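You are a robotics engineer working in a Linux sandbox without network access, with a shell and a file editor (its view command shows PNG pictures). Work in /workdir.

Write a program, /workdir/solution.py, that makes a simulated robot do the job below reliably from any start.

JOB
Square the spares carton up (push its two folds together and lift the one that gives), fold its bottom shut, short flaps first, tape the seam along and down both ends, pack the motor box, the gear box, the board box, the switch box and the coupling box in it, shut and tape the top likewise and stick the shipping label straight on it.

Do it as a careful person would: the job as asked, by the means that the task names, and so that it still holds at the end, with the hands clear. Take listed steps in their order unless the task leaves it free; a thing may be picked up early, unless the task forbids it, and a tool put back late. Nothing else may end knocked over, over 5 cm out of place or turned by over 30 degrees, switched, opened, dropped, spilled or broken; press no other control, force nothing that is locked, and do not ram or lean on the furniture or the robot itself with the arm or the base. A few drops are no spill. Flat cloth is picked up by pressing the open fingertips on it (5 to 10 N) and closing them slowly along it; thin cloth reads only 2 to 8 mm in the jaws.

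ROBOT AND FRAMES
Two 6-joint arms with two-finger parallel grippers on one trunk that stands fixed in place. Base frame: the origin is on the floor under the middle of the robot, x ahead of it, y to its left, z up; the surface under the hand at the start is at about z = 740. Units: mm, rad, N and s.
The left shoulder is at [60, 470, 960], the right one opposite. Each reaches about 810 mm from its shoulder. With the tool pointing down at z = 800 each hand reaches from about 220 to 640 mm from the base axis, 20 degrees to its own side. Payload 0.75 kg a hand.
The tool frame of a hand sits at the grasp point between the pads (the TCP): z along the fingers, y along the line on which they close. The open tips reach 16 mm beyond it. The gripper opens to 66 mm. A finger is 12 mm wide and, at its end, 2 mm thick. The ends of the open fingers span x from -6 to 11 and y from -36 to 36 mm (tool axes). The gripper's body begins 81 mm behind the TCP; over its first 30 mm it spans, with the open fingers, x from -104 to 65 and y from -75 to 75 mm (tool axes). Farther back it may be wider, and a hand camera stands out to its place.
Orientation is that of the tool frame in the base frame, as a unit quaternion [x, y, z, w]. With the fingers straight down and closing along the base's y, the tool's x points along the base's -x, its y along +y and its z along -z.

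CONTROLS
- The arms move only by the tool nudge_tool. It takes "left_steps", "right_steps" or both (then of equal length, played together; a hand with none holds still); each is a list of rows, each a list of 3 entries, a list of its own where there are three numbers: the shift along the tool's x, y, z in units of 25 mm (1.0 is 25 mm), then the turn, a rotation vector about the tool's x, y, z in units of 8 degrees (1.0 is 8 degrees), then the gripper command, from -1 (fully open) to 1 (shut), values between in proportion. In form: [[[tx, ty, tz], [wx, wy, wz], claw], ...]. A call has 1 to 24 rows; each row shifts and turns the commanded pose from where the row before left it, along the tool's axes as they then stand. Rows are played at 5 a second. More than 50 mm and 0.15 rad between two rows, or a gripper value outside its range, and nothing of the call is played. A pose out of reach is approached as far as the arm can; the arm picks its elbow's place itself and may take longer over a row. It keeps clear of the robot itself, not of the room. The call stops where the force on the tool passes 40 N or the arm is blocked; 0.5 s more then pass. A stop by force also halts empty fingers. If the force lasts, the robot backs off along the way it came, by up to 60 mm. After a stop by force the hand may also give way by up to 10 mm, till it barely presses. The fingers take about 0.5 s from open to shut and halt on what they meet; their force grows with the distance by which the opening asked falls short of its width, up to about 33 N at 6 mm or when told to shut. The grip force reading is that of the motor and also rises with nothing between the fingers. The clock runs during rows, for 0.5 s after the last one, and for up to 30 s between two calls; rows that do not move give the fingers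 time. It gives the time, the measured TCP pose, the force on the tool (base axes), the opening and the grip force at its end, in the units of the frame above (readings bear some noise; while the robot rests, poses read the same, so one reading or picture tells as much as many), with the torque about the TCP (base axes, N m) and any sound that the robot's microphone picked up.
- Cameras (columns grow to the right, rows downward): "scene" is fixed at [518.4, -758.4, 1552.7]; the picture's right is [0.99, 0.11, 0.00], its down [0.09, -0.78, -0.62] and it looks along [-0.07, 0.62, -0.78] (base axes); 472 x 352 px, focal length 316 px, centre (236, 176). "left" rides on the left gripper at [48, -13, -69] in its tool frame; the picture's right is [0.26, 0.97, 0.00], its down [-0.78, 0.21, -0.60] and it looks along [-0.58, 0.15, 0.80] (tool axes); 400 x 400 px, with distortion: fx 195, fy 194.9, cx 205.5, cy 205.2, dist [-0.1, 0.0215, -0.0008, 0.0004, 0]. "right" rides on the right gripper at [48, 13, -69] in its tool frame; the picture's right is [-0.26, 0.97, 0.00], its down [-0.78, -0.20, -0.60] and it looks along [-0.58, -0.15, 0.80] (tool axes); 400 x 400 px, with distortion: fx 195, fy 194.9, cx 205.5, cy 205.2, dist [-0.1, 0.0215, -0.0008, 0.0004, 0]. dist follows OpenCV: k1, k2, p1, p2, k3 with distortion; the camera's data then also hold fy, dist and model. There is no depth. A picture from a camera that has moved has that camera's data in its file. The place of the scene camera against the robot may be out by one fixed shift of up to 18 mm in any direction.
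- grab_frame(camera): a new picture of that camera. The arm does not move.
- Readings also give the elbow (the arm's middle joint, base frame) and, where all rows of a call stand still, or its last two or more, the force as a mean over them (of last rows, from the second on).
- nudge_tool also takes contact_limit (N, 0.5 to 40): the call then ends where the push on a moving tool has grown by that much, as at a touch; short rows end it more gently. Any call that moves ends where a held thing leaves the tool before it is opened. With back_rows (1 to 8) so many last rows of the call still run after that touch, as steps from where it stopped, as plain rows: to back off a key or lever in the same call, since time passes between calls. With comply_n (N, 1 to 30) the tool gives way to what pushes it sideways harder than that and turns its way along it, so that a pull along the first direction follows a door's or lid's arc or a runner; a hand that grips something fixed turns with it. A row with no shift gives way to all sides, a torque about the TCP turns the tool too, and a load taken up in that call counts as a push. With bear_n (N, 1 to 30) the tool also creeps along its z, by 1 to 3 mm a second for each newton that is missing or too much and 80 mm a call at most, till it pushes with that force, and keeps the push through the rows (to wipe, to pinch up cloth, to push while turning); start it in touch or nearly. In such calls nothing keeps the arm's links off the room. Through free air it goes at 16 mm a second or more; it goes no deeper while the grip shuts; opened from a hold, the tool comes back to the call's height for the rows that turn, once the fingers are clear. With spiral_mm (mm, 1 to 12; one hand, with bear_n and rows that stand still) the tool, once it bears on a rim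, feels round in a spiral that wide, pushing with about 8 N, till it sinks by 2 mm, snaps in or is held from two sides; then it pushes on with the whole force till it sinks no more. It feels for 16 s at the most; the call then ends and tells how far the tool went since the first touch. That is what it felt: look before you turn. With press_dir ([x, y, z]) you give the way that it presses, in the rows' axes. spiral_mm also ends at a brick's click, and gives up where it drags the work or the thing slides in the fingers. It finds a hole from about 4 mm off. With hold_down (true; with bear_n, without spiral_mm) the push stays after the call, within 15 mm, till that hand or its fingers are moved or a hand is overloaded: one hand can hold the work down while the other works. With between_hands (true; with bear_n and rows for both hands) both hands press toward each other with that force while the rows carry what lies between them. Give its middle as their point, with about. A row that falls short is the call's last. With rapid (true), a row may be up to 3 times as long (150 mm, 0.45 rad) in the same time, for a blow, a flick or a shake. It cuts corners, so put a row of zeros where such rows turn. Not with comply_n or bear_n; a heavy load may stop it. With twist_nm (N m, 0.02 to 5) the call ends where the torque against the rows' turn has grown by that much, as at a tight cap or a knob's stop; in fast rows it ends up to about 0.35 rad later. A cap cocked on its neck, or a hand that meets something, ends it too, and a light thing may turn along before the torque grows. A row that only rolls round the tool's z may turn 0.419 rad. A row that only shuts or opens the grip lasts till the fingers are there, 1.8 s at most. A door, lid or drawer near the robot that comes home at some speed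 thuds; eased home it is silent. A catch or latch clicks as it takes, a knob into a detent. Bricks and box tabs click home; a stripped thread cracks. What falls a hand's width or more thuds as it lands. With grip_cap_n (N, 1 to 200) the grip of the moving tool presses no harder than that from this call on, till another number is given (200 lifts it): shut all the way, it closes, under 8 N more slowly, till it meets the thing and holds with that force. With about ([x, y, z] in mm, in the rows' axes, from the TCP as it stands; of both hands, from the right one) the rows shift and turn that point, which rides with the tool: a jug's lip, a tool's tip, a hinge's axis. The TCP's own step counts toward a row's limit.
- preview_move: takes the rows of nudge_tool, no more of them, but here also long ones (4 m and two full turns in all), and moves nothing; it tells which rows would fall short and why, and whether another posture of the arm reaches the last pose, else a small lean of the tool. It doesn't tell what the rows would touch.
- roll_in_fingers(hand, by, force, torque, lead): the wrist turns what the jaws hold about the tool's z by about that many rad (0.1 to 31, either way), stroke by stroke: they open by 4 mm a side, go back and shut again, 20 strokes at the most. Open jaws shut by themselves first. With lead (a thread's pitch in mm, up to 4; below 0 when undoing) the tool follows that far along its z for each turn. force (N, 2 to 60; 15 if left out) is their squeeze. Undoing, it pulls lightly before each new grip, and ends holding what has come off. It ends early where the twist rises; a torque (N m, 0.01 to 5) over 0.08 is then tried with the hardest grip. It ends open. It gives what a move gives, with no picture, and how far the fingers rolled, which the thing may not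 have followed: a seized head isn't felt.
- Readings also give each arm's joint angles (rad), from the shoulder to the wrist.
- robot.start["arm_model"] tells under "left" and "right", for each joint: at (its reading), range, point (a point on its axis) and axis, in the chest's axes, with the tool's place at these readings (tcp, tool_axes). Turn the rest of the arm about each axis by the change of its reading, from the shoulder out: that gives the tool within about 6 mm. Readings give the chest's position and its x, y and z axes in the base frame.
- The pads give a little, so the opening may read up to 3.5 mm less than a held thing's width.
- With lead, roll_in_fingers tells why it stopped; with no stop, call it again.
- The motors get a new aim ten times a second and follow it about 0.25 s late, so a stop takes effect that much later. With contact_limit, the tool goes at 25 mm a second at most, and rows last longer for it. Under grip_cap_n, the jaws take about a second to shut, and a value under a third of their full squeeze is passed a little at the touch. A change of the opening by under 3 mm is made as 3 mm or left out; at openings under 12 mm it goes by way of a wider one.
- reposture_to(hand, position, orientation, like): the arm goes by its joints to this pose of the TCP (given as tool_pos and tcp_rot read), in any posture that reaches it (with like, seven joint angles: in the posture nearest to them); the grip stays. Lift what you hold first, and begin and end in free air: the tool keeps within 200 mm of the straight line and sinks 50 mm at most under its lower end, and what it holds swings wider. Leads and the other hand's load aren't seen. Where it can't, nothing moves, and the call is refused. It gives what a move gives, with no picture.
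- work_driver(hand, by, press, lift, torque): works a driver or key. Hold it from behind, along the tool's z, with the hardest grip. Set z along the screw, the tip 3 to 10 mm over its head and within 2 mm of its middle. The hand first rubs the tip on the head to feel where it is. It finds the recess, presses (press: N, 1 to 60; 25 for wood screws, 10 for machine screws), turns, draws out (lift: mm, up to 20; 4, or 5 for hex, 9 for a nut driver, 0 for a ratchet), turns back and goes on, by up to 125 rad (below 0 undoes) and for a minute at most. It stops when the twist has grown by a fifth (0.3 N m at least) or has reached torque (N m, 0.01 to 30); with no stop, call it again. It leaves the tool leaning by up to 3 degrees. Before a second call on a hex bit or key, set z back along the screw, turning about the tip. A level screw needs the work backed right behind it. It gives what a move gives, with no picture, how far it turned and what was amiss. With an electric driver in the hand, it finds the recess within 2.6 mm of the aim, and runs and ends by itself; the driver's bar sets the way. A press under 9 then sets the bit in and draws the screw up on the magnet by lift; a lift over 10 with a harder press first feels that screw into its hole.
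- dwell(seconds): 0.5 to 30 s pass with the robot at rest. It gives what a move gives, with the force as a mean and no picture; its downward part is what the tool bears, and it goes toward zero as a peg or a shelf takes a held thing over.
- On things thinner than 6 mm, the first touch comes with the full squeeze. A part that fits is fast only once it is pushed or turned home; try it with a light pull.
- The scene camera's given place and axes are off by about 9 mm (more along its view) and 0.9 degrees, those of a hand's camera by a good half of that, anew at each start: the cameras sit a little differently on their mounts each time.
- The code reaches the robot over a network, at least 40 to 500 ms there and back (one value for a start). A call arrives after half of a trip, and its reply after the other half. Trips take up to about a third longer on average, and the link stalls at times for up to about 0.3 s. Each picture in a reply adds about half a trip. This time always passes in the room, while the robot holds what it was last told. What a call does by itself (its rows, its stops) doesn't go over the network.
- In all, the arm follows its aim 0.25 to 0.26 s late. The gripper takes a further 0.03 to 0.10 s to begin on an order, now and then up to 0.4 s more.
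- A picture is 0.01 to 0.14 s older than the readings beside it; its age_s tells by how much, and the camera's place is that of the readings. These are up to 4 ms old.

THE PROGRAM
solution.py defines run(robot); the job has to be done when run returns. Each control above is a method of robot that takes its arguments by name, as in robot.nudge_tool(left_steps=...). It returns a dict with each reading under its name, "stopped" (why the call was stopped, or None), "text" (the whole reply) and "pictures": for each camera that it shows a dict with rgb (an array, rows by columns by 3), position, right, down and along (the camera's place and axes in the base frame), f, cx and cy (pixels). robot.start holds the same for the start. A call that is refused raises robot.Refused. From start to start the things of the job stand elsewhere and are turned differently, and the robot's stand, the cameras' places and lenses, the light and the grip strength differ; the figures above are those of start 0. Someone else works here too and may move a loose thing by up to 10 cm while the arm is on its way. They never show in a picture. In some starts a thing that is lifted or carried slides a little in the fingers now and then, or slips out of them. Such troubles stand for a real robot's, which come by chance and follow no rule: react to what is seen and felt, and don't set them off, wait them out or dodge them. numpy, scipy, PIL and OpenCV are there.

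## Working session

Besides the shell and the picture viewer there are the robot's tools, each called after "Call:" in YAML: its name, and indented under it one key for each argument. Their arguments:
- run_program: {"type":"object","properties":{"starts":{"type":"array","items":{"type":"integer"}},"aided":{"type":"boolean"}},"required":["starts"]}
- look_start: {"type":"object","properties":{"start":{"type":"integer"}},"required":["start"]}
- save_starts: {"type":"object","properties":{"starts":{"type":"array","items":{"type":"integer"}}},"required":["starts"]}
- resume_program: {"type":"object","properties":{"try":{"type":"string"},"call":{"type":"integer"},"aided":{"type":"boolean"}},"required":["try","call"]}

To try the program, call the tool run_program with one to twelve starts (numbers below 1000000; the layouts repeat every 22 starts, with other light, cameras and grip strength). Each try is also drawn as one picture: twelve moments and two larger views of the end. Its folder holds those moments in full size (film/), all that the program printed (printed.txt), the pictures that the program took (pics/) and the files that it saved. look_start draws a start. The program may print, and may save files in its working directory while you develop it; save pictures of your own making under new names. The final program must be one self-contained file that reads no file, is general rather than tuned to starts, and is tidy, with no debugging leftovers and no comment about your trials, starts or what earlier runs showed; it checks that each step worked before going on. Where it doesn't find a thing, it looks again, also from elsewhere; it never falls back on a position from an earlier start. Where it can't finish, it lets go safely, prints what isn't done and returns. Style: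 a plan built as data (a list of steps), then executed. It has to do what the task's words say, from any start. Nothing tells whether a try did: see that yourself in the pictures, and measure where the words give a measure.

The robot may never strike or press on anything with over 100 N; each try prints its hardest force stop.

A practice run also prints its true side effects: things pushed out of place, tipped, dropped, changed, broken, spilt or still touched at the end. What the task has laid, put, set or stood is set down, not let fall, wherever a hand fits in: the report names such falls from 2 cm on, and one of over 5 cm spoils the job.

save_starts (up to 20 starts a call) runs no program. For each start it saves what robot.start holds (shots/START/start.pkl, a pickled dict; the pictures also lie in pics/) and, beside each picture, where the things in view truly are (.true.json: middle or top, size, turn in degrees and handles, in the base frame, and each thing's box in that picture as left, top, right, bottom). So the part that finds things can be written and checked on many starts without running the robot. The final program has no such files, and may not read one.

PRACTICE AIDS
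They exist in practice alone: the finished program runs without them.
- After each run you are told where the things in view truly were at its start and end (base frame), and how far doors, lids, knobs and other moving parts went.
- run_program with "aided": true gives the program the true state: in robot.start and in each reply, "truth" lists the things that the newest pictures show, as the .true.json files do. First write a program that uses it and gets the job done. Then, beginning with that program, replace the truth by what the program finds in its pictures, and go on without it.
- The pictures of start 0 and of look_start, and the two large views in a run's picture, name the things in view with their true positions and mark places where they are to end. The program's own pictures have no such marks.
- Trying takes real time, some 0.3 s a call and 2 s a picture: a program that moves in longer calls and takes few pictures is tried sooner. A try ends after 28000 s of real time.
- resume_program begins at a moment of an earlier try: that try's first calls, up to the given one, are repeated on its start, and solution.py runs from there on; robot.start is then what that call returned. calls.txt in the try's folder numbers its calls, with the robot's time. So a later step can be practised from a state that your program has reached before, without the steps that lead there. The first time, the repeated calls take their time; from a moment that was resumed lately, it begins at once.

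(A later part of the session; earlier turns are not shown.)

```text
trouble in "clear the boxes off the work place": the coupling box was not where it had been
trouble in "clear the boxes off the work place": the coupling box was not where it had been
trouble in "clear the boxes off the work place": the coupling box was not where it had been
trouble in "clear the boxes off the work place": the coupling box was not where it had been
trouble in "clear the boxes off the work place": the coupling box was not where it had been
trouble in "clear the boxes off the work place": the coupling box was not where it had been
trouble in "choose a site for packing": no room to stand the carton
not done: choose a site for packing; turn the carton over; spread the long flaps; pack the motor box; pack the gear box; pack the board box; pack the switch box

start 12: the program ran to its end; ended at 1323 s after 712 calls; force stops 0; side effects: none; picture: runs/105_start12/film.png
truly, at the start (base frame, mm): spares carton middle [479.0, -377.0, 742.0], turned -70.0 degrees; motor box middle [422.0, 10.0, 763.0], turned 102.0 degrees; spares carton inside top [437.0, -392.0, 828.0], turned -70.0 degrees; gear box middle [318.0, -182.0, 756.0], turned 165.0 degrees; board box middle [559.0, -172.0, 751.0], turned -40.0 degrees; switch box middle [353.0, 148.0, 753.0], turned -114.0 degrees; coupling box middle [430.0, -146.0, 755.0], turned -5.0 degrees; shipping label middle [542.0, -45.0, 815.0], turned -78.0 degrees; label feeder middle [567.0, -40.0, 777.0], turned -78.0 degrees; spares carton left bottom flap middle [382.0, -375.0, 749.0], turned to 0.0 degrees (shut 90.0, open 0.0); spares carton front bottom flap middle [391.0, -409.0, 742.0], turned to 0.0 degrees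 (shut 90.0, open 0.0); spares carton left wall middle [467.0, -344.0, 749.0], turned to 2.0 degrees (shut 90.0, open 0.0); spares carton back bottom flap middle [450.0, -568.0, 752.0], turned to 0.0 degrees (shut 90.0, open 0.0); spares carton left top flap middle [551.0, -312.0, 749.0], turned to 0.0 degrees (shut 90.0, open 0.0); spares carton back wall middle [538.0, -536.0, 752.0], turned to 178.0 degrees (shut 90.0, open 0.0); spares carton front top flap middle [567.0, -344.0, 742.0], turned to 0.0 degrees (shut 90.0, open 0.0)
truly, at the end (base frame, mm): spares carton middle [476.0, -176.0, 792.0], turned -59.0 degrees; shipping label middle [431.0, -180.0, 845.0], turned -148.0 degrees; spares carton right top flap middle [443.0, -291.0, 839.0], turned to 89.9 degrees (shut 90.0, open 0.0); spares carton back top flap middle [368.0, -248.0, 843.0], turned to 89.7 degrees (shut 90.0, open 0.0); spares carton right wall middle [467.0, -327.0, 792.0], turned to 88.0 degrees (shut 90.0, open 0.0); spares carton back wall middle [331.0, -271.0, 792.0], turned to 92.0 degrees (shut 90.0, open 0.0); spares carton front top flap middle [439.0, -198.0, 843.0], turned to 90.2 degrees (shut 90.0, open 0.0); spares carton left top flap middle [364.0, -155.0, 839.0], turned to 89.9 degrees (shut 90.0, open 0.0)
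truly, parts that move: spares carton left bottom flap turns from 90 (shut) to 0 (open) degrees: 0 at the start, -0.9 to 100.4 on the way, 89.7 at the end; spares carton front bottom flap turns from 90 (shut) to 0 (open) degrees: 0 at the start, -8.4 to 90.3 on the way, 90 at the end; spares carton left wall turns from 90 (shut) to 0 (open) degrees: 2 at the start, 2 to 129.2 on the way, 88 at the end; spares carton back bottom flap turns from 90 (shut) to 0 (open) degrees: 0 at the start, -9.9 to 90.3 on the way, 90 at the end; spares carton left top flap turns from 90 (shut) to 0 (open) degrees: 0 at the start, -0.6 to 95.6 on the way, 89.9 at the end; spares carton back wall turns from 90 (shut) to 0 (open) degrees: 178 at the start, 50.8 to 178 on the way, 92 at the end; spares carton front top flap turns from 90 (shut) to 0 (open) degrees: 0 at the start, -8.8 to 90.3 on the way, 90.2 at the end; spares carton back top flap turns from 90 (shut) to 0 (open) degrees: 0 at the start, -7.3 to 90.3 on the way, 89.7 at the end
trouble in "clear the boxes off the work place": stopped in row 6 (right hand): the held thing left the tool; the commanded pose is now the measured o
done

start 13: the program ran to its end; ended at 1636 s after 789 calls; force stops 0; side effects: none; picture: runs/105_start13/film.png
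truly, at the start (base frame, mm): motor box middle [311.0, -57.0, 763.0], turned -80.0 degrees; spares carton inside top [382.0, -269.0, 828.0], turned -86.0 degrees; gear box middle [350.0, 102.0, 756.0], turned 150.0 degrees; board box middle [392.0, -36.0, 751.0], turned 97.0 degrees; switch box middle [497.0, -91.0, 753.0], turned -25.0 degrees; coupling box middle [499.0, 162.0, 755.0], turned -72.0 degrees; shipping label middle [582.0, 36.0, 815.0], turned -86.0 degrees; spares carton back bottom flap middle [344.0, -442.0, 752.0], turned to 0.0 degrees (shut 90.0, open 0.0); spares carton back wall middle [437.0, -436.0, 752.0], turned to 178.0 degrees (shut 90.0, open 0.0); spares carton front bottom flap middle [332.0, -273.0, 742.0], turned to 0.0 degrees (shut 90.0, open 0.0); spares carton left bottom flap middle [334.0, -237.0, 749.0], turned to 0.0 degrees (shut 90.0, open 0.0); spares carton left wall middle [424.0, -231.0, 749.0], turned to 2.0 degrees (shut 90.0, open 0.0); spares carton back top flap middle [531.0, -430.0, 752.0], turned to 0.0 degrees (shut 90.0, open 0.0); spares carton front top flap middle [520.0, -260.0, 742.0], turned to 0.0 degrees (shut 90.0, open 0.0); spares carton left top flap middle [513.0, -226.0, 749.0], turned to 0.0 degrees (shut 90.0, open 0.0); red tape gun middle [424.0, -696.0, 769.0], turned 10.0 degrees
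truly, at the end (base frame, mm): shipping label middle [350.0, -111.0, 775.0], turned 126.0 degrees; spares carton right top flap middle [498.0, -272.0, 839.0], turned to 89.7 degrees (shut 90.0, open 0.0); spares carton back top flap middle [420.0, -232.0, 843.0], turned to 89.8 degrees (shut 90.0, open 0.0); spares carton back wall middle [384.0, -256.0, 792.0], turned to 92.0 degrees (shut 90.0, open 0.0); spares carton right wall middle [522.0, -308.0, 792.0], turned to 88.0 degrees (shut 90.0, open 0.0); spares carton front top flap middle [490.0, -180.0, 843.0], turned to 90.0 degrees (shut 90.0, open 0.0); spares carton left top flap middle [413.0, -140.0, 839.0], turned to 89.7 degrees (shut 90.0, open 0.0); red tape gun middle [415.0, -700.0, 769.0], turned 12.0 degrees
truly, parts that move: spares carton back bottom flap turns from 90 (shut) to 0 (open) degrees: 0 at the start, -9.1 to 90.3 on the way, 90 at the end; spares carton back wall turns from 90 (shut) to 0 (open) degrees: 178 at the start, 50.8 to 178 on the way, 92 at the end; spares carton front bottom flap turns from 90 (shut) to 0 (open) degrees: 0 at the start, -8.1 to 90.3 on the way, 90 at the end; spares carton left bottom flap turns from 90 (shut) to 0 (open) degrees: 0 at the start, -1.9 to 102.8 on the way, 89.7 at the end; spares carton left wall turns from 90 (shut) to 0 (open) degrees: 2 at the start, 2 to 90.8 on the way, 88 at the end; spares carton back top flap turns from 90 (shut) to 0 (open) degrees: 0 at the start, -8 to 90.3 on the way, 89.8 at the end; spares carton front top flap turns from 90 (shut) to 0 (open) degrees: 0 at the start, -8.3 to 90.3 on the way, 90 at the end; spares carton left top flap turns from 90 (shut) to 0 (open) degrees: 0 at the start, -1.4 to 95.6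 on the way, 89.7 at the end
trouble in "pack the gear box": the gear box has been moved
trouble in "pack the switch box": the switch box was not where it had been
trouble in "lay the label on": refused: it found no way there; nothing moved
trouble in "lay the label on": there is no label on the feeder
trouble in "press the label down": the label does not show on the carton
trouble in "press the label down": the label does not show on the carton
not done: press the label down

start 14: the program ran to its end; ended at 567 s after 319 calls; force stops 0; side effects: sc gun is still touched; picture: runs/105_start14/film.png
truly, at the start (base frame, mm): spares carton middle [414.0, -289.0, 742.0], turned -78.0 degrees; motor box middle [402.0, 13.0, 763.0], turned -177.0 degrees; spares carton inside top [370.0, -298.0, 828.0], turned -78.0 degrees; gear box middle [377.0, 154.0, 756.0], turned 53.0 degrees; board box middle [502.0, -97.0, 751.0], turned 133.0 degrees; switch box middle [488.0, 154.0, 753.0], turned -109.0 degrees; coupling box middle [595.0, -192.0, 755.0], turned -19.0 degrees; shipping label middle [599.0, 60.0, 815.0], turned -103.0 degrees; spares carton left bottom flap middle [319.0, -273.0, 749.0], turned to 0.0 degrees (shut 90.0, open 0.0); spares carton front bottom flap middle [322.0, -308.0, 742.0], turned to 0.0 degrees (shut 90.0, open 0.0); spares carton left wall middle [407.0, -255.0, 749.0], turned to 2.0 degrees (shut 90.0, open 0.0); spares carton left top flap middle [495.0, -236.0, 749.0], turned to 0.0 degrees (shut 90.0, open 0.0); spares carton front top flap middle [506.0, -270.0, 742.0], turned to 0.0 degrees (shut 90.0, open 0.0); spares carton back bottom flap middle [357.0, -475.0, 752.0], turned to 0.0 degrees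 (shut 90.0, open 0.0); spares carton back wall middle [449.0, -455.0, 752.0], turned to 178.0 degrees (shut 90.0, open 0.0); spares carton back top flap middle [541.0, -436.0, 752.0], turned to 0.0 degrees (shut 90.0, open 0.0)
truly, at the end (base frame, mm): spares carton middle [331.0, -161.0, 877.0], turned -52.0 degrees; motor box middle [467.0, -828.0, 763.0], turned 139.0 degrees; gear box middle [482.0, -992.0, 756.0], turned -51.0 degrees; board box middle [363.0, -840.0, 751.0], turned 129.0 degrees; switch box middle [542.0, -918.0, 753.0], turned 137.0 degrees; coupling box middle [361.0, -961.0, 755.0], turned 31.0 degrees; shipping label middle [599.0, 60.0, 815.0], turned -103.0 degrees; red tape gun middle [521.0, -275.0, 1012.0], turned 163.0 degrees; spares carton right bottom flap middle [450.0, -172.0, 925.0], turned to 88.9 degrees (shut 90.0, open 0.0); spares carton right wall middle [476.0, -207.0, 878.0], turned to 87.7 degrees (shut 90.0, open 0.0); spares carton back bottom flap middle [444.0, -81.0, 954.0], turned to 53.0 degrees (shut 90.0, open 0.0); spares carton front bottom flap middle [357.0, -139.0, 954.0], turned to 53.1 degrees (shut 90.0, open 0.0); spares carton back wall middle [472.0, -60.0, 877.0], turned to 92.3 degrees (shut 90.0, open 0.0); spares carton left bottom flap middle [352.0, -49.0, 924.0], turned to 88.9 degrees (shut 90.0, open 0.0); spares carton back top flap middle [470.0, -63.0, 784.0], turned to 5.0 degrees (shut 90.0, open 0.0); spares carton left wall middle [327.0, -14.0, 876.0], turned to 87.7 degrees (shut 90.0, open 0.0)
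truly, parts that move: spares carton left bottom flap turns from 90 (shut) to 0 (open) degrees: 0 at the start, -4.4 to 108.2 on the way, 88.9 at the end; spares carton front bottom flap turns from 90 (shut) to 0 (open) degrees: 0 at the start, -9 to 90.3 on the way, 53.1 at the end; spares carton left wall turns from 90 (shut) to 0 (open) degrees: 2 at the start, 2 to 128.7 on the way, 87.7 at the end; spares carton left top flap turns from 90 (shut) to 0 (open) degrees: 0 at the start, -1.2 to 0.4 on the way, -1 at the end; spares carton front top flap turns from 90 (shut) to 0 (open) degrees: 0 at the start, -3.4 to 2.5 on the way, 2.5 at the end; spares carton back bottom flap turns from 90 (shut) to 0 (open) degrees: 0 at the start, -13.1 to 90.3 on the way, 53 at the end; spares carton back wall turns from 90 (shut) to 0 (open) degrees: 178 at the start, 51.3 to 178 on the way, 92.3 at the end; spares carton back top flap turns from 90 (shut) to 0 (open) degrees: 0 at the start, -0.7 to 12.7 on the way, 5 at the end
trouble in "clear the boxes off the work place": the switch box was not where it had been
trouble in "tape the bottom": the roller does not meet the carton where it should
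not done: tape the bottom; put the tape gun back; check the tape; choose a site for packing; turn the carton over; spread the long flaps; pack the motor box; pa

start 16: the program ran to its end; ended at 2439 s after 1690 calls; force stops 0; side effects: none; picture: runs/105_start16/film.png
truly, at the start (base frame, mm): motor box middle [425.0, 81.0, 763.0], turned 68.0 degrees; spares carton inside top [458.0, -168.0, 828.0], turned -89.0 degrees; gear box middle [441.0, 279.0, 756.0], turned -73.0 degrees; board box middle [565.0, 140.0, 751.0], turned -166.0 degrees; switch box middle [673.0, -172.0, 753.0], turned 74.0 degrees; coupling box middle [540.0, 42.0, 755.0], turned -25.0 degrees; shipping label middle [696.0, 148.0, 815.0], turned -91.0 degrees; spares carton front bottom flap middle [409.0, -169.0, 742.0], turned to 0.0 degrees (shut 90.0, open 0.0); spares carton left bottom flap middle [413.0, -134.0, 749.0], turned to 0.0 degrees (shut 90.0, open 0.0); spares carton back bottom flap middle [412.0, -339.0, 752.0], turned to 0.0 degrees (shut 90.0, open 0.0); spares carton left wall middle [502.0, -133.0, 749.0], turned to 2.0 degrees (shut 90.0, open 0.0); spares carton back wall middle [506.0, -338.0, 752.0], turned to 178.0 degrees (shut 90.0, open 0.0); spares carton left top flap middle [592.0, -131.0, 749.0], turned to 0.0 degrees (shut 90.0, open 0.0); spares carton front top flap middle [597.0, -166.0, 742.0], turned to 0.0 degrees (shut 90.0, open 0.0); spares carton back top flap middle [599.0, -336.0, 752.0], turned to 0.0 degrees (shut 90.0, open 0.0)
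truly, at the end (base frame, mm): spares carton middle [505.0, -170.0, 742.0], turned -90.0 degrees; motor box middle [413.0, -689.0, 763.0], turned 149.0 degrees; spares carton inside top [460.0, -170.0, 828.0], turned -90.0 degrees; gear box middle [539.0, -692.0, 756.0], turned -24.0 degrees; board box middle [418.0, -798.0, 751.0], turned -42.0 degrees; switch box middle [617.0, -826.0, 753.0], turned -33.0 degrees; coupling box middle [415.0, 17.0, 755.0], turned 53.0 degrees; shipping label middle [696.0, 148.0, 815.0], turned -91.0 degrees; spares carton back bottom flap middle [410.0, -340.0, 752.0], turned to 0.0 degrees (shut 90.0, open 0.0); spares carton back wall middle [504.0, -340.0, 752.0], turned to 178.0 degrees (shut 90.0, open 0.0); red tape gun middle [574.0, -546.0, 769.0], turned 10.0 degrees; spares carton back top flap middle [598.0, -340.0, 752.0], turned to 0.0 degrees (shut 90.0, open 0.0)
truly, parts that move: spares carton front bottom flap turns from 90 (shut) to 0 (open) degrees: 0 at the start, 0 to 0 on the way, 0 at the end; spares carton left bottom flap turns from 90 (shut) to 0 (open) degrees: 0 at the start, 0 to 0 on the way, 0 at the end; spares carton back bottom flap turns from 90 (shut) to 0 (open) degrees: 0 at the start, 0 to 0 on the way, 0 at the end; spares carton left wall turns from 90 (shut) to 0 (open) degrees: 2 at the start, 2 to 2 on the way, 2 at the end; spares carton back wall turns from 90 (shut) to 0 (open) degrees: 178 at the start, 178 to 178 on the way, 178 at the end; spares carton left top flap turns from 90 (shut) to 0 (open) degrees: 0 at the start, 0 to 0.3 on the way, 0.3 at the end; spares carton front top flap turns from 90 (shut) to 0 (open) degrees: 0 at the start, 0 to 0 on the way, -0 at the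 end; spares carton back top flap turns from 90 (shut) to 0 (open) degrees: 0 at the start, 0 to 0 on the way, 0 at the end
trouble in "clear the boxes off the work place": the coupling box has been moved
trouble in "clear the boxes off the work place": the coupling box has been moved
trouble in "clear the boxes off the work place": the coupling box has been moved
trouble in "clear the boxes off the work place": the coupling box has been moved
trouble in "clear the boxes off the work place": the coupling box has been moved
trouble in "clear the boxes off the work place": the coupling box has been moved
trouble in "clear the boxes off the work place": the boxes do not get parked
trouble in "clear the boxes off the work place": the boxes do not get parked
trouble in "clear the boxes off the work place": the boxes do not get parked
trouble in "clear the boxes off the work place": the boxes do not get parked
trouble in "clear the boxes off the work place": the coupling box has been moved
trouble in "clear the boxes off the work place": the coupling box has been moved
not done: clear the boxes off the work place; choose a site for the open tube; square the carton and stand it up; spread the long flaps; fold the bottom shut; t

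start 18: the program ran to its end; ended at 276 s after 135 calls; force stops 0; side effects: none; picture: runs/105_start18/film.png
truly, at the start (base frame, mm): spares carton middle [447.0, -268.0, 742.0], turned -82.0 degrees; motor box middle [359.0, -68.0, 763.0], turned 150.0 degrees; spares carton inside top [403.0, -274.0, 828.0], turned -82.0 degrees; gear box middle [386.0, 91.0, 756.0], turned 23.0 degrees; board box middle [590.0, -49.0, 751.0], turned 86.0 degrees; switch box middle [661.0, -188.0, 753.0], turned 53.0 degrees; coupling box middle [491.0, 114.0, 755.0], turned 95.0 degrees; shipping label middle [596.0, 127.0, 815.0], turned -90.0 degrees; spares carton left bottom flap middle [353.0, -245.0, 749.0], turned to 0.0 degrees (shut 90.0, open 0.0); spares carton front bottom flap middle [354.0, -281.0, 742.0], turned to 0.0 degrees (shut 90.0, open 0.0); spares carton left wall middle [443.0, -233.0, 749.0], turned to 2.0 degrees (shut 90.0, open 0.0); spares carton left top flap middle [532.0, -221.0, 749.0], turned to 0.0 degrees (shut 90.0, open 0.0); spares carton back bottom flap middle [378.0, -449.0, 752.0], turned to 0.0 degrees (shut 90.0, open 0.0); spares carton front top flap middle [540.0, -255.0, 742.0], turned to 0.0 degrees (shut 90.0, open 0.0); spares carton back wall middle [471.0, -436.0, 752.0], turned to 178.0 degrees (shut 90.0, open 0.0); spares carton back top flap middle [564.0, -423.0, 752.0], turned to 0.0 degrees (shut 90.0, open 0.0)
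truly, at the end (base frame, mm): spares carton middle [447.0, -268.0, 742.0], turned -82.0 degrees; motor box middle [366.0, -852.0, 763.0], turned 128.0 degrees; spares carton inside top [403.0, -274.0, 828.0], turned -82.0 degrees; gear box middle [386.0, 91.0, 756.0], turned 23.0 degrees; board box middle [590.0, -49.0, 751.0], turned 86.0 degrees; switch box middle [661.0, -188.0, 753.0], turned 53.0 degrees; coupling box middle [491.0, 114.0, 755.0], turned 95.0 degrees; shipping label middle [596.0, 127.0, 815.0], turned -90.0 degrees; spares carton back bottom flap middle [378.0, -449.0, 752.0], turned to 0.0 degrees (shut 90.0, open 0.0); spares carton back wall middle [471.0, -436.0, 752.0], turned to 178.0 degrees (shut 90.0, open 0.0); spares carton front bottom flap middle [354.0, -281.0, 742.0], turned to 0.0 degrees (shut 90.0, open 0.0); spares carton back top flap middle [564.0, -423.0, 752.0], turned to 0.0 degrees (shut 90.0, open 0.0); spares carton left bottom flap middle [353.0, -245.0, 749.0], turned to 0.0 degrees (shut 90.0, open 0.0); spares carton left wall middle [443.0, -233.0, 749.0], turned to 2.0 degrees (shut 90.0, open 0.0); spares carton front top flap middle [540.0, -255.0, 742.0], turned to 0.0 degrees (shut 90.0, open 0.0)
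truly, parts that move: spares carton left bottom flap turns from 90 (shut) to 0 (open) degrees: 0 at the start, 0 to 0 on the way, 0 at the end; spares carton front bottom flap turns from 90 (shut) to 0 (open) degrees: 0 at the start, 0 to 0 on the way, 0 at the end; spares carton left wall turns from 90 (shut) to 0 (open) degrees: 2 at the start, 2 to 2 on the way, 2 at the end; spares carton left top flap turns from 90 (shut) to 0 (open) degrees: 0 at the start, 0 to 0 on the way, 0 at the end; spares carton back bottom flap turns from 90 (shut) to 0 (open) degrees: 0 at the start, 0 to 0 on the way, 0 at the end; spares carton front top flap turns from 90 (shut) to 0 (open) degrees: 0 at the start, 0 to 0 on the way, 0 at the end; spares carton back wall turns from 90 (shut) to 0 (open) degrees: 178 at the start, 178 to 178 on the way, 178 at the end; spares carton back top flap turns from 90 (shut) to 0 (open) degrees: 0 at the start, 0 to 0 on the way, 0 at the end
trouble in "clear the boxes off the work place": the gear box has been moved
trouble in "clear the boxes off the work place": the gear box has been moved
trouble in "clear the boxes off the work place": the gear box has been moved
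trouble in "clear the boxes off the work place": the gear box has been moved
trouble in "clear the boxes off the work place": the gear box has been moved
trouble in "clear the boxes off the work place": the gear box has been moved
trouble in "clear the boxes off the work place": the gear box has been moved
trouble in "clear the boxes off the work place": the gear box has been moved
trouble in "clear the boxes off the work place": the gear box has been moved
trouble in "clear the boxes off the work place": the gear box has been moved
trouble in "clear the boxes off the work place": the gear box has been moved
trouble in "clear the boxes off the work place": the gear box has been moved
not done: clear the boxes off the work place; choose a site for the open tube; square the carton and stand it up; spread the long flaps; fold the bottom shut; t

start 19: the program ran to its end; ended at 552 s after 333 calls; force stops 0; side effects: sc gun is still touched; picture: runs/105_start19/film.png
truly, at the start (base frame, mm): spares carton middle [345.0, -236.0, 742.0], turned -78.0 degrees; motor box middle [358.0, -41.0, 763.0], turned -172.0 degrees; spares carton inside top [301.0, -246.0, 828.0], turned -78.0 degrees; gear box middle [357.0, 41.0, 756.0], turned 163.0 degrees; board box middle [602.0, -54.0, 751.0], turned -10.0 degrees; switch box middle [373.0, 163.0, 753.0], turned 165.0 degrees; coupling box middle [475.0, 55.0, 755.0], turned 8.0 degrees; shipping label middle [590.0, 90.0, 815.0], turned -74.0 degrees; spares carton back wall middle [380.0, -403.0, 752.0], turned to 178.0 degrees (shut 90.0, open 0.0); spares carton left wall middle [338.0, -202.0, 749.0], turned to 2.0 degrees (shut 90.0, open 0.0); spares carton front bottom flap middle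 [253.0, -256.0, 742.0], turned to 0.0 degrees (shut 90.0, open 0.0); spares carton back bottom flap middle [289.0, -422.0, 752.0], turned to 0.0 degrees (shut 90.0, open 0.0); spares carton left bottom flap middle [250.0, -221.0, 749.0], turned to 0.0 degrees (shut 90.0, open 0.0); spares carton right wall middle [388.0, -437.0, 745.0], turned to 2.0 degrees (shut 90.0, open 0.0); spares carton front top flap middle [437.0, -217.0, 742.0], turned to 0.0 degrees (shut 90.0, open 0.0); spares carton right bottom flap middle [300.0, -456.0, 745.0], turned to -0.0 degrees (shut 90.0, open 0.0)
truly, at the end (base frame, mm): spares carton middle [377.0, -228.0, 876.0], turned -50.0 degrees; board box middle [494.0, -848.0, 751.0], turned -40.0 degrees; switch box middle [418.0, -893.0, 753.0], turned 131.0 degrees; shipping label middle [590.0, 90.0, 815.0], turned -74.0 degrees; red tape gun middle [588.0, -306.0, 1071.0], turned -40.0 degrees; spares carton right bottom flap middle [497.0, -234.0, 924.0], turned to 89.0 degrees (shut 90.0, open 0.0); spares carton back bottom flap middle [488.0, -143.0, 953.0], turned to 52.2 degrees (shut 90.0, open 0.0); spares carton right wall middle [524.0, -268.0, 876.0], turned to 87.7 degrees (shut 90.0, open 0.0); spares carton front bottom flap middle [376.0, -229.0, 970.0], turned to -1.6 degrees (shut 90.0, open 0.0); spares carton back wall middle [514.0, -121.0, 876.0], turned to 92.3 degrees (shut 90.0, open 0.0); spares carton left bottom flap middle [394.0, -115.0, 926.0], turned to 85.8 degrees (shut 90.0, open 0.0); spares carton right top flap middle [524.0, -268.0, 786.0], turned to 0.1 degrees (shut 90.0, open 0.0); leaflet middle [805.0, -358.0, 873.0], turned -87.0 degrees; spares carton front top flap middle [377.0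, -228.0, 783.0], turned to 0.9 degrees (shut 90.0, open 0.0)
truly, parts that move: spares carton back wall turns from 90 (shut) to 0 (open) degrees: 178 at the start, 49.6 to 178 on the way, 92.3 at the end; spares carton left wall turns from 90 (shut) to 0 (open) degrees: 2 at the start, 2 to 130.4 on the way, 87.9 at the end; spares carton front bottom flap turns from 90 (shut) to 0 (open) degrees: 0 at the start, -8.1 to 1.6 on the way, -1.6 at the end; spares carton back bottom flap turns from 90 (shut) to 0 (open) degrees: 0 at the start, -8.8 to 90.3 on the way, 52.2 at the end; spares carton left bottom flap turns from 90 (shut) to 0 (open) degrees: 0 at the start, -0.3 to 109 on the way, 85.8 at the end; spares carton right wall turns from 90 (shut) to 0 (open) degrees: 2 at the start, 2 to 130.4 on the way, 87.7 at the end; spares carton front top flap turns from 90 (shut) to 0 (open) degrees: 0 at the start, -3.5 to 1.4 on the way, 0.9 at the end; spares carton right bottom flap turns from 90 (shut) to 0 (open) degrees: -0 at the start, -1.6 to 113 on the way, 89 at the end
trouble in "tape the bottom": the tape does not stick
not done: tape the bottom; put the tape gun back; check the tape; choose a site for packing; turn the carton over; spread the long flaps; pack the motor box; pa

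start 20: the program ran to its end; ended at 476 s after 265 calls; force stops 0; side effects: none; picture: runs/105_start20/film.png
truly, at the start (base frame, mm): spares carton middle [383.0, -243.0, 742.0], turned -78.0 degrees; motor box middle [513.0, 111.0, 763.0], turned 101.0 degrees; spares carton inside top [339.0, -253.0, 828.0], turned -78.0 degrees; gear box middle [384.0, 185.0, 756.0], turned 132.0 degrees; board box middle [400.0, -26.0, 751.0], turned 163.0 degrees; switch box middle [509.0, -17.0, 753.0], turned 74.0 degrees; coupling box middle [586.0, -76.0, 755.0], turned -75.0 degrees; shipping label middle [646.0, 80.0, 815.0], turned -104.0 degrees; spares carton left wall middle [375.0, -209.0, 749.0], turned to 2.0 degrees (shut 90.0, open 0.0); spares carton left bottom flap middle [287.0, -228.0, 749.0], turned to 0.0 degrees (shut 90.0, open 0.0); spares carton front bottom flap middle [291.0, -263.0, 742.0], turned to 0.0 degrees (shut 90.0, open 0.0); spares carton left top flap middle [463.0, -190.0, 749.0], turned to 0.0 degrees (shut 90.0, open 0.0); spares carton front top flap middle [474.0, -223.0, 742.0], turned to 0.0 degrees (shut 90.0, open 0.0); spares carton back wall middle [419.0, -409.0, 752.0], turned to 178.0 degrees (shut 90.0, open 0.0); spares carton back bottom flap middle [327.0, -429.0, 752.0], turned to 0.0 degrees (shut 90.0, open 0.0); spares carton back top flap middle [511.0, -389.0, 752.0], turned to 0.0 degrees (shut 90.0, open 0.0)
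truly, at the end (base frame, mm): spares carton middle [362.0, -234.0, 876.0], turned -47.0 degrees; motor box middle [403.0, -877.0, 763.0], turned -50.0 degrees; spares carton inside top [426.0, -175.0, 921.0], turned -47.0 degrees; gear box middle [315.0, -908.0, 756.0], turned 120.0 degrees; board box middle [314.0, -792.0, 751.0], turned 128.0 degrees; switch box middle [419.0, -773.0, 753.0], turned 140.0 degrees; coupling box middle [524.0, -769.0, 755.0], turned -33.0 degrees; shipping label middle [646.0, 80.0, 815.0], turned -104.0 degrees; red tape gun middle [474.0, -646.0, 769.0], turned 10.0 degrees
truly, parts that move: spares carton left wall turns from 90 (shut) to 0 (open) degrees: 2 at the start, 2 to 129.5 on the way, 87.7 at the end; spares carton left bottom flap turns from 90 (shut) to 0 (open) degrees: 0 at the start, -1.3 to 103.1 on the way, 81.9 at the end; spares carton front bottom flap turns from 90 (shut) to 0 (open) degrees: 0 at the start, -8.1 to 0.8 on the way, -6 at the end; spares carton left top flap turns from 90 (shut) to 0 (open) degrees: 0 at the start, -0.9 to 0 on the way, -0.8 at the end; spares carton front top flap turns from 90 (shut) to 0 (open) degrees: 0 at the start, -1.9 to 2.2 on the way, 0.8 at the end; spares carton back wall turns from 90 (shut) to 0 (open) degrees: 178 at the start, 50.5 to 178 on the way, 92.3 at the end; spares carton back bottom flap turns from 90 (shut) to 0 (open) degrees: 0 at the start, -10.2 to 60.1 on the way, 31.9 at the end; spares carton back top flap turns from 90 (shut) to 0 (open) degrees: 0 at the start, -0.6 to 2 on the way, 0.9 at the end
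trouble in "fold the bottom shut": stopped in row 24 (left hand): the held thing left the tool; the commanded pose is now the measured one
not done: fold the bottom shut; take the tape gun; tape the bottom; put the tape gun back; check the tape; choose a site for packing; turn the carton over; spre

start 21: the program ran to its end; ended at 508 s after 292 calls; force stops 0; side effects: none; picture: runs/105_start21/film.png
truly, at the start (base frame, mm): spares carton middle [520.0, -334.0, 742.0], turned -109.0 degrees; motor box middle [305.0, -135.0, 763.0], turned -134.0 degrees; spares carton inside top [478.0, -319.0, 828.0], turned -109.0 degrees; gear box middle [332.0, 9.0, 756.0], turned -134.0 degrees; board box middle [401.0, -93.0, 751.0], turned -84.0 degrees; switch box middle [521.0, -59.0, 753.0], turned 125.0 degrees; coupling box middle [456.0, 71.0, 755.0], turned -150.0 degrees; shipping label middle [637.0, -69.0, 815.0], turned -73.0 degrees; spares carton back bottom flap middle [376.0, -464.0, 752.0], turned to 0.0 degrees (shut 90.0, open 0.0); spares carton front bottom flap middle [431.0, -303.0, 742.0], turned to 0.0 degrees (shut 90.0, open 0.0); spares carton left bottom flap middle [446.0, -272.0, 749.0], turned to 0.0 degrees (shut 90.0, open 0.0); spares carton back wall middle [465.0, -495.0, 752.0], turned to 178.0 degrees (shut 90.0, open 0.0); spares carton left wall middle [531.0, -301.0, 749.0], turned to 2.0 degrees (shut 90.0, open 0.0); spares carton right wall middle [454.0, -528.0, 745.0], turned to 2.0 degrees (shut 90.0, open 0.0); label feeder middle [661.0, -61.0, 777.0], turned -73.0 degrees; spares carton back top flap middle [554.0, -525.0, 752.0], turned to 0.0 degrees (shut 90.0, open 0.0)
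truly, at the end (base frame, mm): motor box middle [319.0, -899.0, 763.0], turned 121.0 degrees; spares carton inside top [471.0, -149.0, 879.0], turned -108.0 degrees; gear box middle [319.0, -1021.0, 756.0], turned 116.0 degrees; board box middle [427.0, -886.0, 751.0], turned 132.0 degrees; switch box middle [408.0, -984.0, 753.0], turned -56.0 degrees; coupling box middle [526.0, -914.0, 755.0], turned 137.0 degrees; red tape gun middle [474.0, -746.0, 769.0], turned 10.0 degrees
truly, parts that move: spares carton back bottom flap turns from 90 (shut) to 0 (open) degrees: 0 at the start, -0.3 to 0.1 on the way, -0.3 at the end; spares carton front bottom flap turns from 90 (shut) to 0 (open) degrees: 0 at the start, 0 to 0.5 on the way, 0.5 at the end; spares carton left bottom flap turns from 90 (shut) to 0 (open) degrees: 0 at the start, 0 to 0.1 on the way, 0.1 at the end; spares carton back wall turns from 90 (shut) to 0 (open) degrees: 178 at the start, 88.3 to 178 on the way, 148.2 at the end; spares carton left wall turns from 90 (shut) to 0 (open) degrees: 2 at the start, 2 to 91.7 on the way, 31.8 at the end; spares carton right wall turns from 90 (shut) to 0 (open) degrees: 2 at the start, 2 to 86.5 on the way, 31.8 at the end; spares carton back top flap turns from 90 (shut) to 0 (open) degrees: 0 at the start, 0 to 0.5 on the way, 0.2 at the end; spares carton front top flap turns from 90 (shut) to 0 (open) degrees: 0 at the start, 0 to 1.4 on the way, 1.4 at the end
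trouble in "clear the boxes off the work place": the fingers did not get round the coupling box
trouble in "clear the boxes off the work place": the coupling box has been moved
trouble in "square the carton and stand it up": the fingers did not get the flap
trouble in "square the carton and stand it up": the carton does not show where or as it should be
trouble in "square the carton and stand it up": the carton does not show where or as it should be
trouble in "square the carton and stand it up": the carton does not show where or as it should be
trouble in "square the carton and stand it up": the carton does not show where or as it should be
trouble in "square the carton and stand it up": the carton does not show where or as it should be
not done: square the carton and stand it up; spread the long flaps; fold the bottom shut; take the tape gun; tape the bottom; put the tape gun back; check the t

start 1: the program ran to its end; ended at 499 s after 284 calls; force stops 0; side effects: none; picture: runs/105_start1/film.png
truly, at the start (base frame, mm): motor box middle [375.0, 85.0, 763.0], turned -87.0 degrees; spares carton inside top [445.0, -125.0, 828.0], turned -90.0 degrees; gear box middle [424.0, 287.0, 756.0], turned 179.0 degrees; board box middle [484.0, 161.0, 751.0], turned 162.0 degrees; switch box middle [553.0, 245.0, 753.0], turned -156.0 degrees; coupling box middle [508.0, 78.0, 755.0], turned 30.0 degrees; shipping label middle [645.0, 175.0, 815.0], turned -90.0 degrees; spares carton left bottom flap middle [400.0, -90.0, 749.0], turned to 0.0 degrees (shut 90.0, open 0.0); spares carton front bottom flap middle [396.0, -125.0, 742.0], turned to 0.0 degrees (shut 90.0, open 0.0); spares carton left wall middle [490.0, -90.0, 749.0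], turned to 2.0 degrees (shut 90.0, open 0.0); spares carton back bottom flap middle [396.0, -295.0, 752.0], turned to 0.0 degrees (shut 90.0, open 0.0); spares carton right bottom flap middle [400.0, -330.0, 745.0], turned to -0.0 degrees (shut 90.0, open 0.0); spares carton back wall middle [490.0, -295.0, 752.0], turned to 178.0 degrees (shut 90.0, open 0.0); spares carton left top flap middle [580.0, -90.0, 749.0], turned to 0.0 degrees (shut 90.0, open 0.0); spares carton front top flap middle [584.0, -125.0, 742.0], turned to 0.0 degrees (shut 90.0, open 0.0); spares carton right wall middle [490.0, -330.0, 745.0], turned to 2.0 degrees (shut 90.0, open 0.0)
truly, at the end (base frame, mm): spares carton middle [371.0, -242.0, 876.0], turned -49.0 degrees; motor box middle [363.0, -689.0, 763.0], turned -37.0 degrees; spares carton inside top [436.0, -185.0, 921.0], turned -49.0 degrees; gear box middle [477.0, -786.0, 756.0], turned 142.0 degrees; board box middle [487.0, -676.0, 751.0], turned 154.0 degrees; switch box middle [580.0, -756.0, 753.0], turned 150.0 degrees; coupling box middle [368.0, -797.0, 755.0], turned 43.0 degrees; shipping label middle [645.0, 175.0, 815.0], turned -90.0 degrees; red tape gun middle [524.0, -546.0, 769.0], turned 10.0 degrees; spares carton front bottom flap middle [367.0, -245.0, 970.0], turned to -6.7 degrees (shut 90.0, open 0.0)
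truly, parts that move: spares carton left bottom flap turns from 90 (shut) to 0 (open) degrees: 0 at the start, -2.3 to 95.2 on the way, 79.9 at the end; spares carton front bottom flap turns from 90 (shut) to 0 (open) degrees: 0 at the start, -8.8 to 0.1 on the way, -6.7 at the end; spares carton left wall turns from 90 (shut) to 0 (open) degrees: 2 at the start, 2 to 130.6 on the way, 87.7 at the end; spares carton back bottom flap turns from 90 (shut) to 0 (open) degrees: 0 at the start, -9.8 to 45.8 on the way, 26.1 at the end; spares carton right bottom flap turns from 90 (shut) to 0 (open) degrees: -0 at the start, -2.3 to 113.1 on the way, 103.9 at the end; spares carton back wall turns from 90 (shut) to 0 (open) degrees: 178 at the start, 49.4 to 178 on the way, 92.3 at the end; spares carton left top flap turns from 90 (shut) to 0 (open) degrees: 0 at the start, -1 to 0 on the way, -0.9 at the end; spares carton front top flap turns from 90 (shut) to 0 (open) degrees: 0 at the start, -2.3 to 2.6 on the way, 0.2 at the end
trouble in "fold the bottom shut": stopped in row 24 (left hand): the held thing left the tool; the commanded pose is now the measured one
not done: fold the bottom shut; take the tape gun; tape the bottom; put the tape gun back; check the tape; choose a site for packing; turn the carton over; spre
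```

```bash
cd /workdir && ls runs | tail -15 && wc -l src/*.py && cat dev/x13.py
```

```text
104_start20
104_start21
104_start4
105_start1
105_start10
105_start12
105_start13
105_start14
105_start16
105_start18
105_start19
105_start20
105_start21
105_start4
105_start8
   301 src/a_geometry.py
   155 src/b_things.py
   234 src/c_vision.py
   133 src/d_calibration.py
   159 src/e_survey.py
   273 src/f_arms.py
   125 src/g_bench.py
    90 src/h_prepare.py
   282 src/i_boxes.py
   231 src/j_erect.py
   236 src/k_closing.py
   261 src/l_taping.py
    62 src/m_flip.py
    49 src/n_packing.py
   167 src/o_label.py
    62 src/y_site.py
    74 src/z_plan.py
  2894 total
_perform1=perform
def perform(bench,step):
    n=bench.heard.count('rip');ok=_perform1(bench,step)
    if step.action.__name__.startswith('tape'): log('   RIPS',bench.heard.count('rip')-n,'aside',bench.gun_aside,'grip',bench.gun_grip)
    if not ok or step.action.__name__ not in('park_boxes','choose_site','pack_box'): snap(bench)
    if step.action.__name__ in('pack_box','park_boxes'): log('   boxes',_truth(bench.robot.last,' box'))
    return ok
_sl=see_laid_label
def see_laid_label(b):
    g=b.label;_sl(b);t=_TRUTH.get('shipping label');t and log(f'  #{_N[0]} label',g,'->',b.label,'truth',t['centre'],t['yaw']+90,t['foot_top_z'])
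_lay=plan_label
def plan_label(b,P,m):
    p=_lay(b,P,m)
    if b is _B[0]: log('   plan_label',m,p and p[:2])
    return p
_ts=tape_shown;_VOTES=[]
def tape_shown(*a):
    v=_ts(*a);_VOTES.append(''.join('.+-'[int(x)] for x in v));return v
_bs=bare_stretches
def bare_stretches(b):
    _VOTES.clear();r=_bs(b);log(f'   TAPEPIC {_N[0]}',*[' '.join(_VOTES[i:i+6])+' |' for i in (0,6,12)]);return r
SNAP|={'fold_back_flap','drag_box'}
_pd=plan_drag
def plan_drag(b,n,h):
    r=_pd(b,n,h);log('   DRAG',n,r[0],b.things[n][0][0],r[2],r[3]);return r
```

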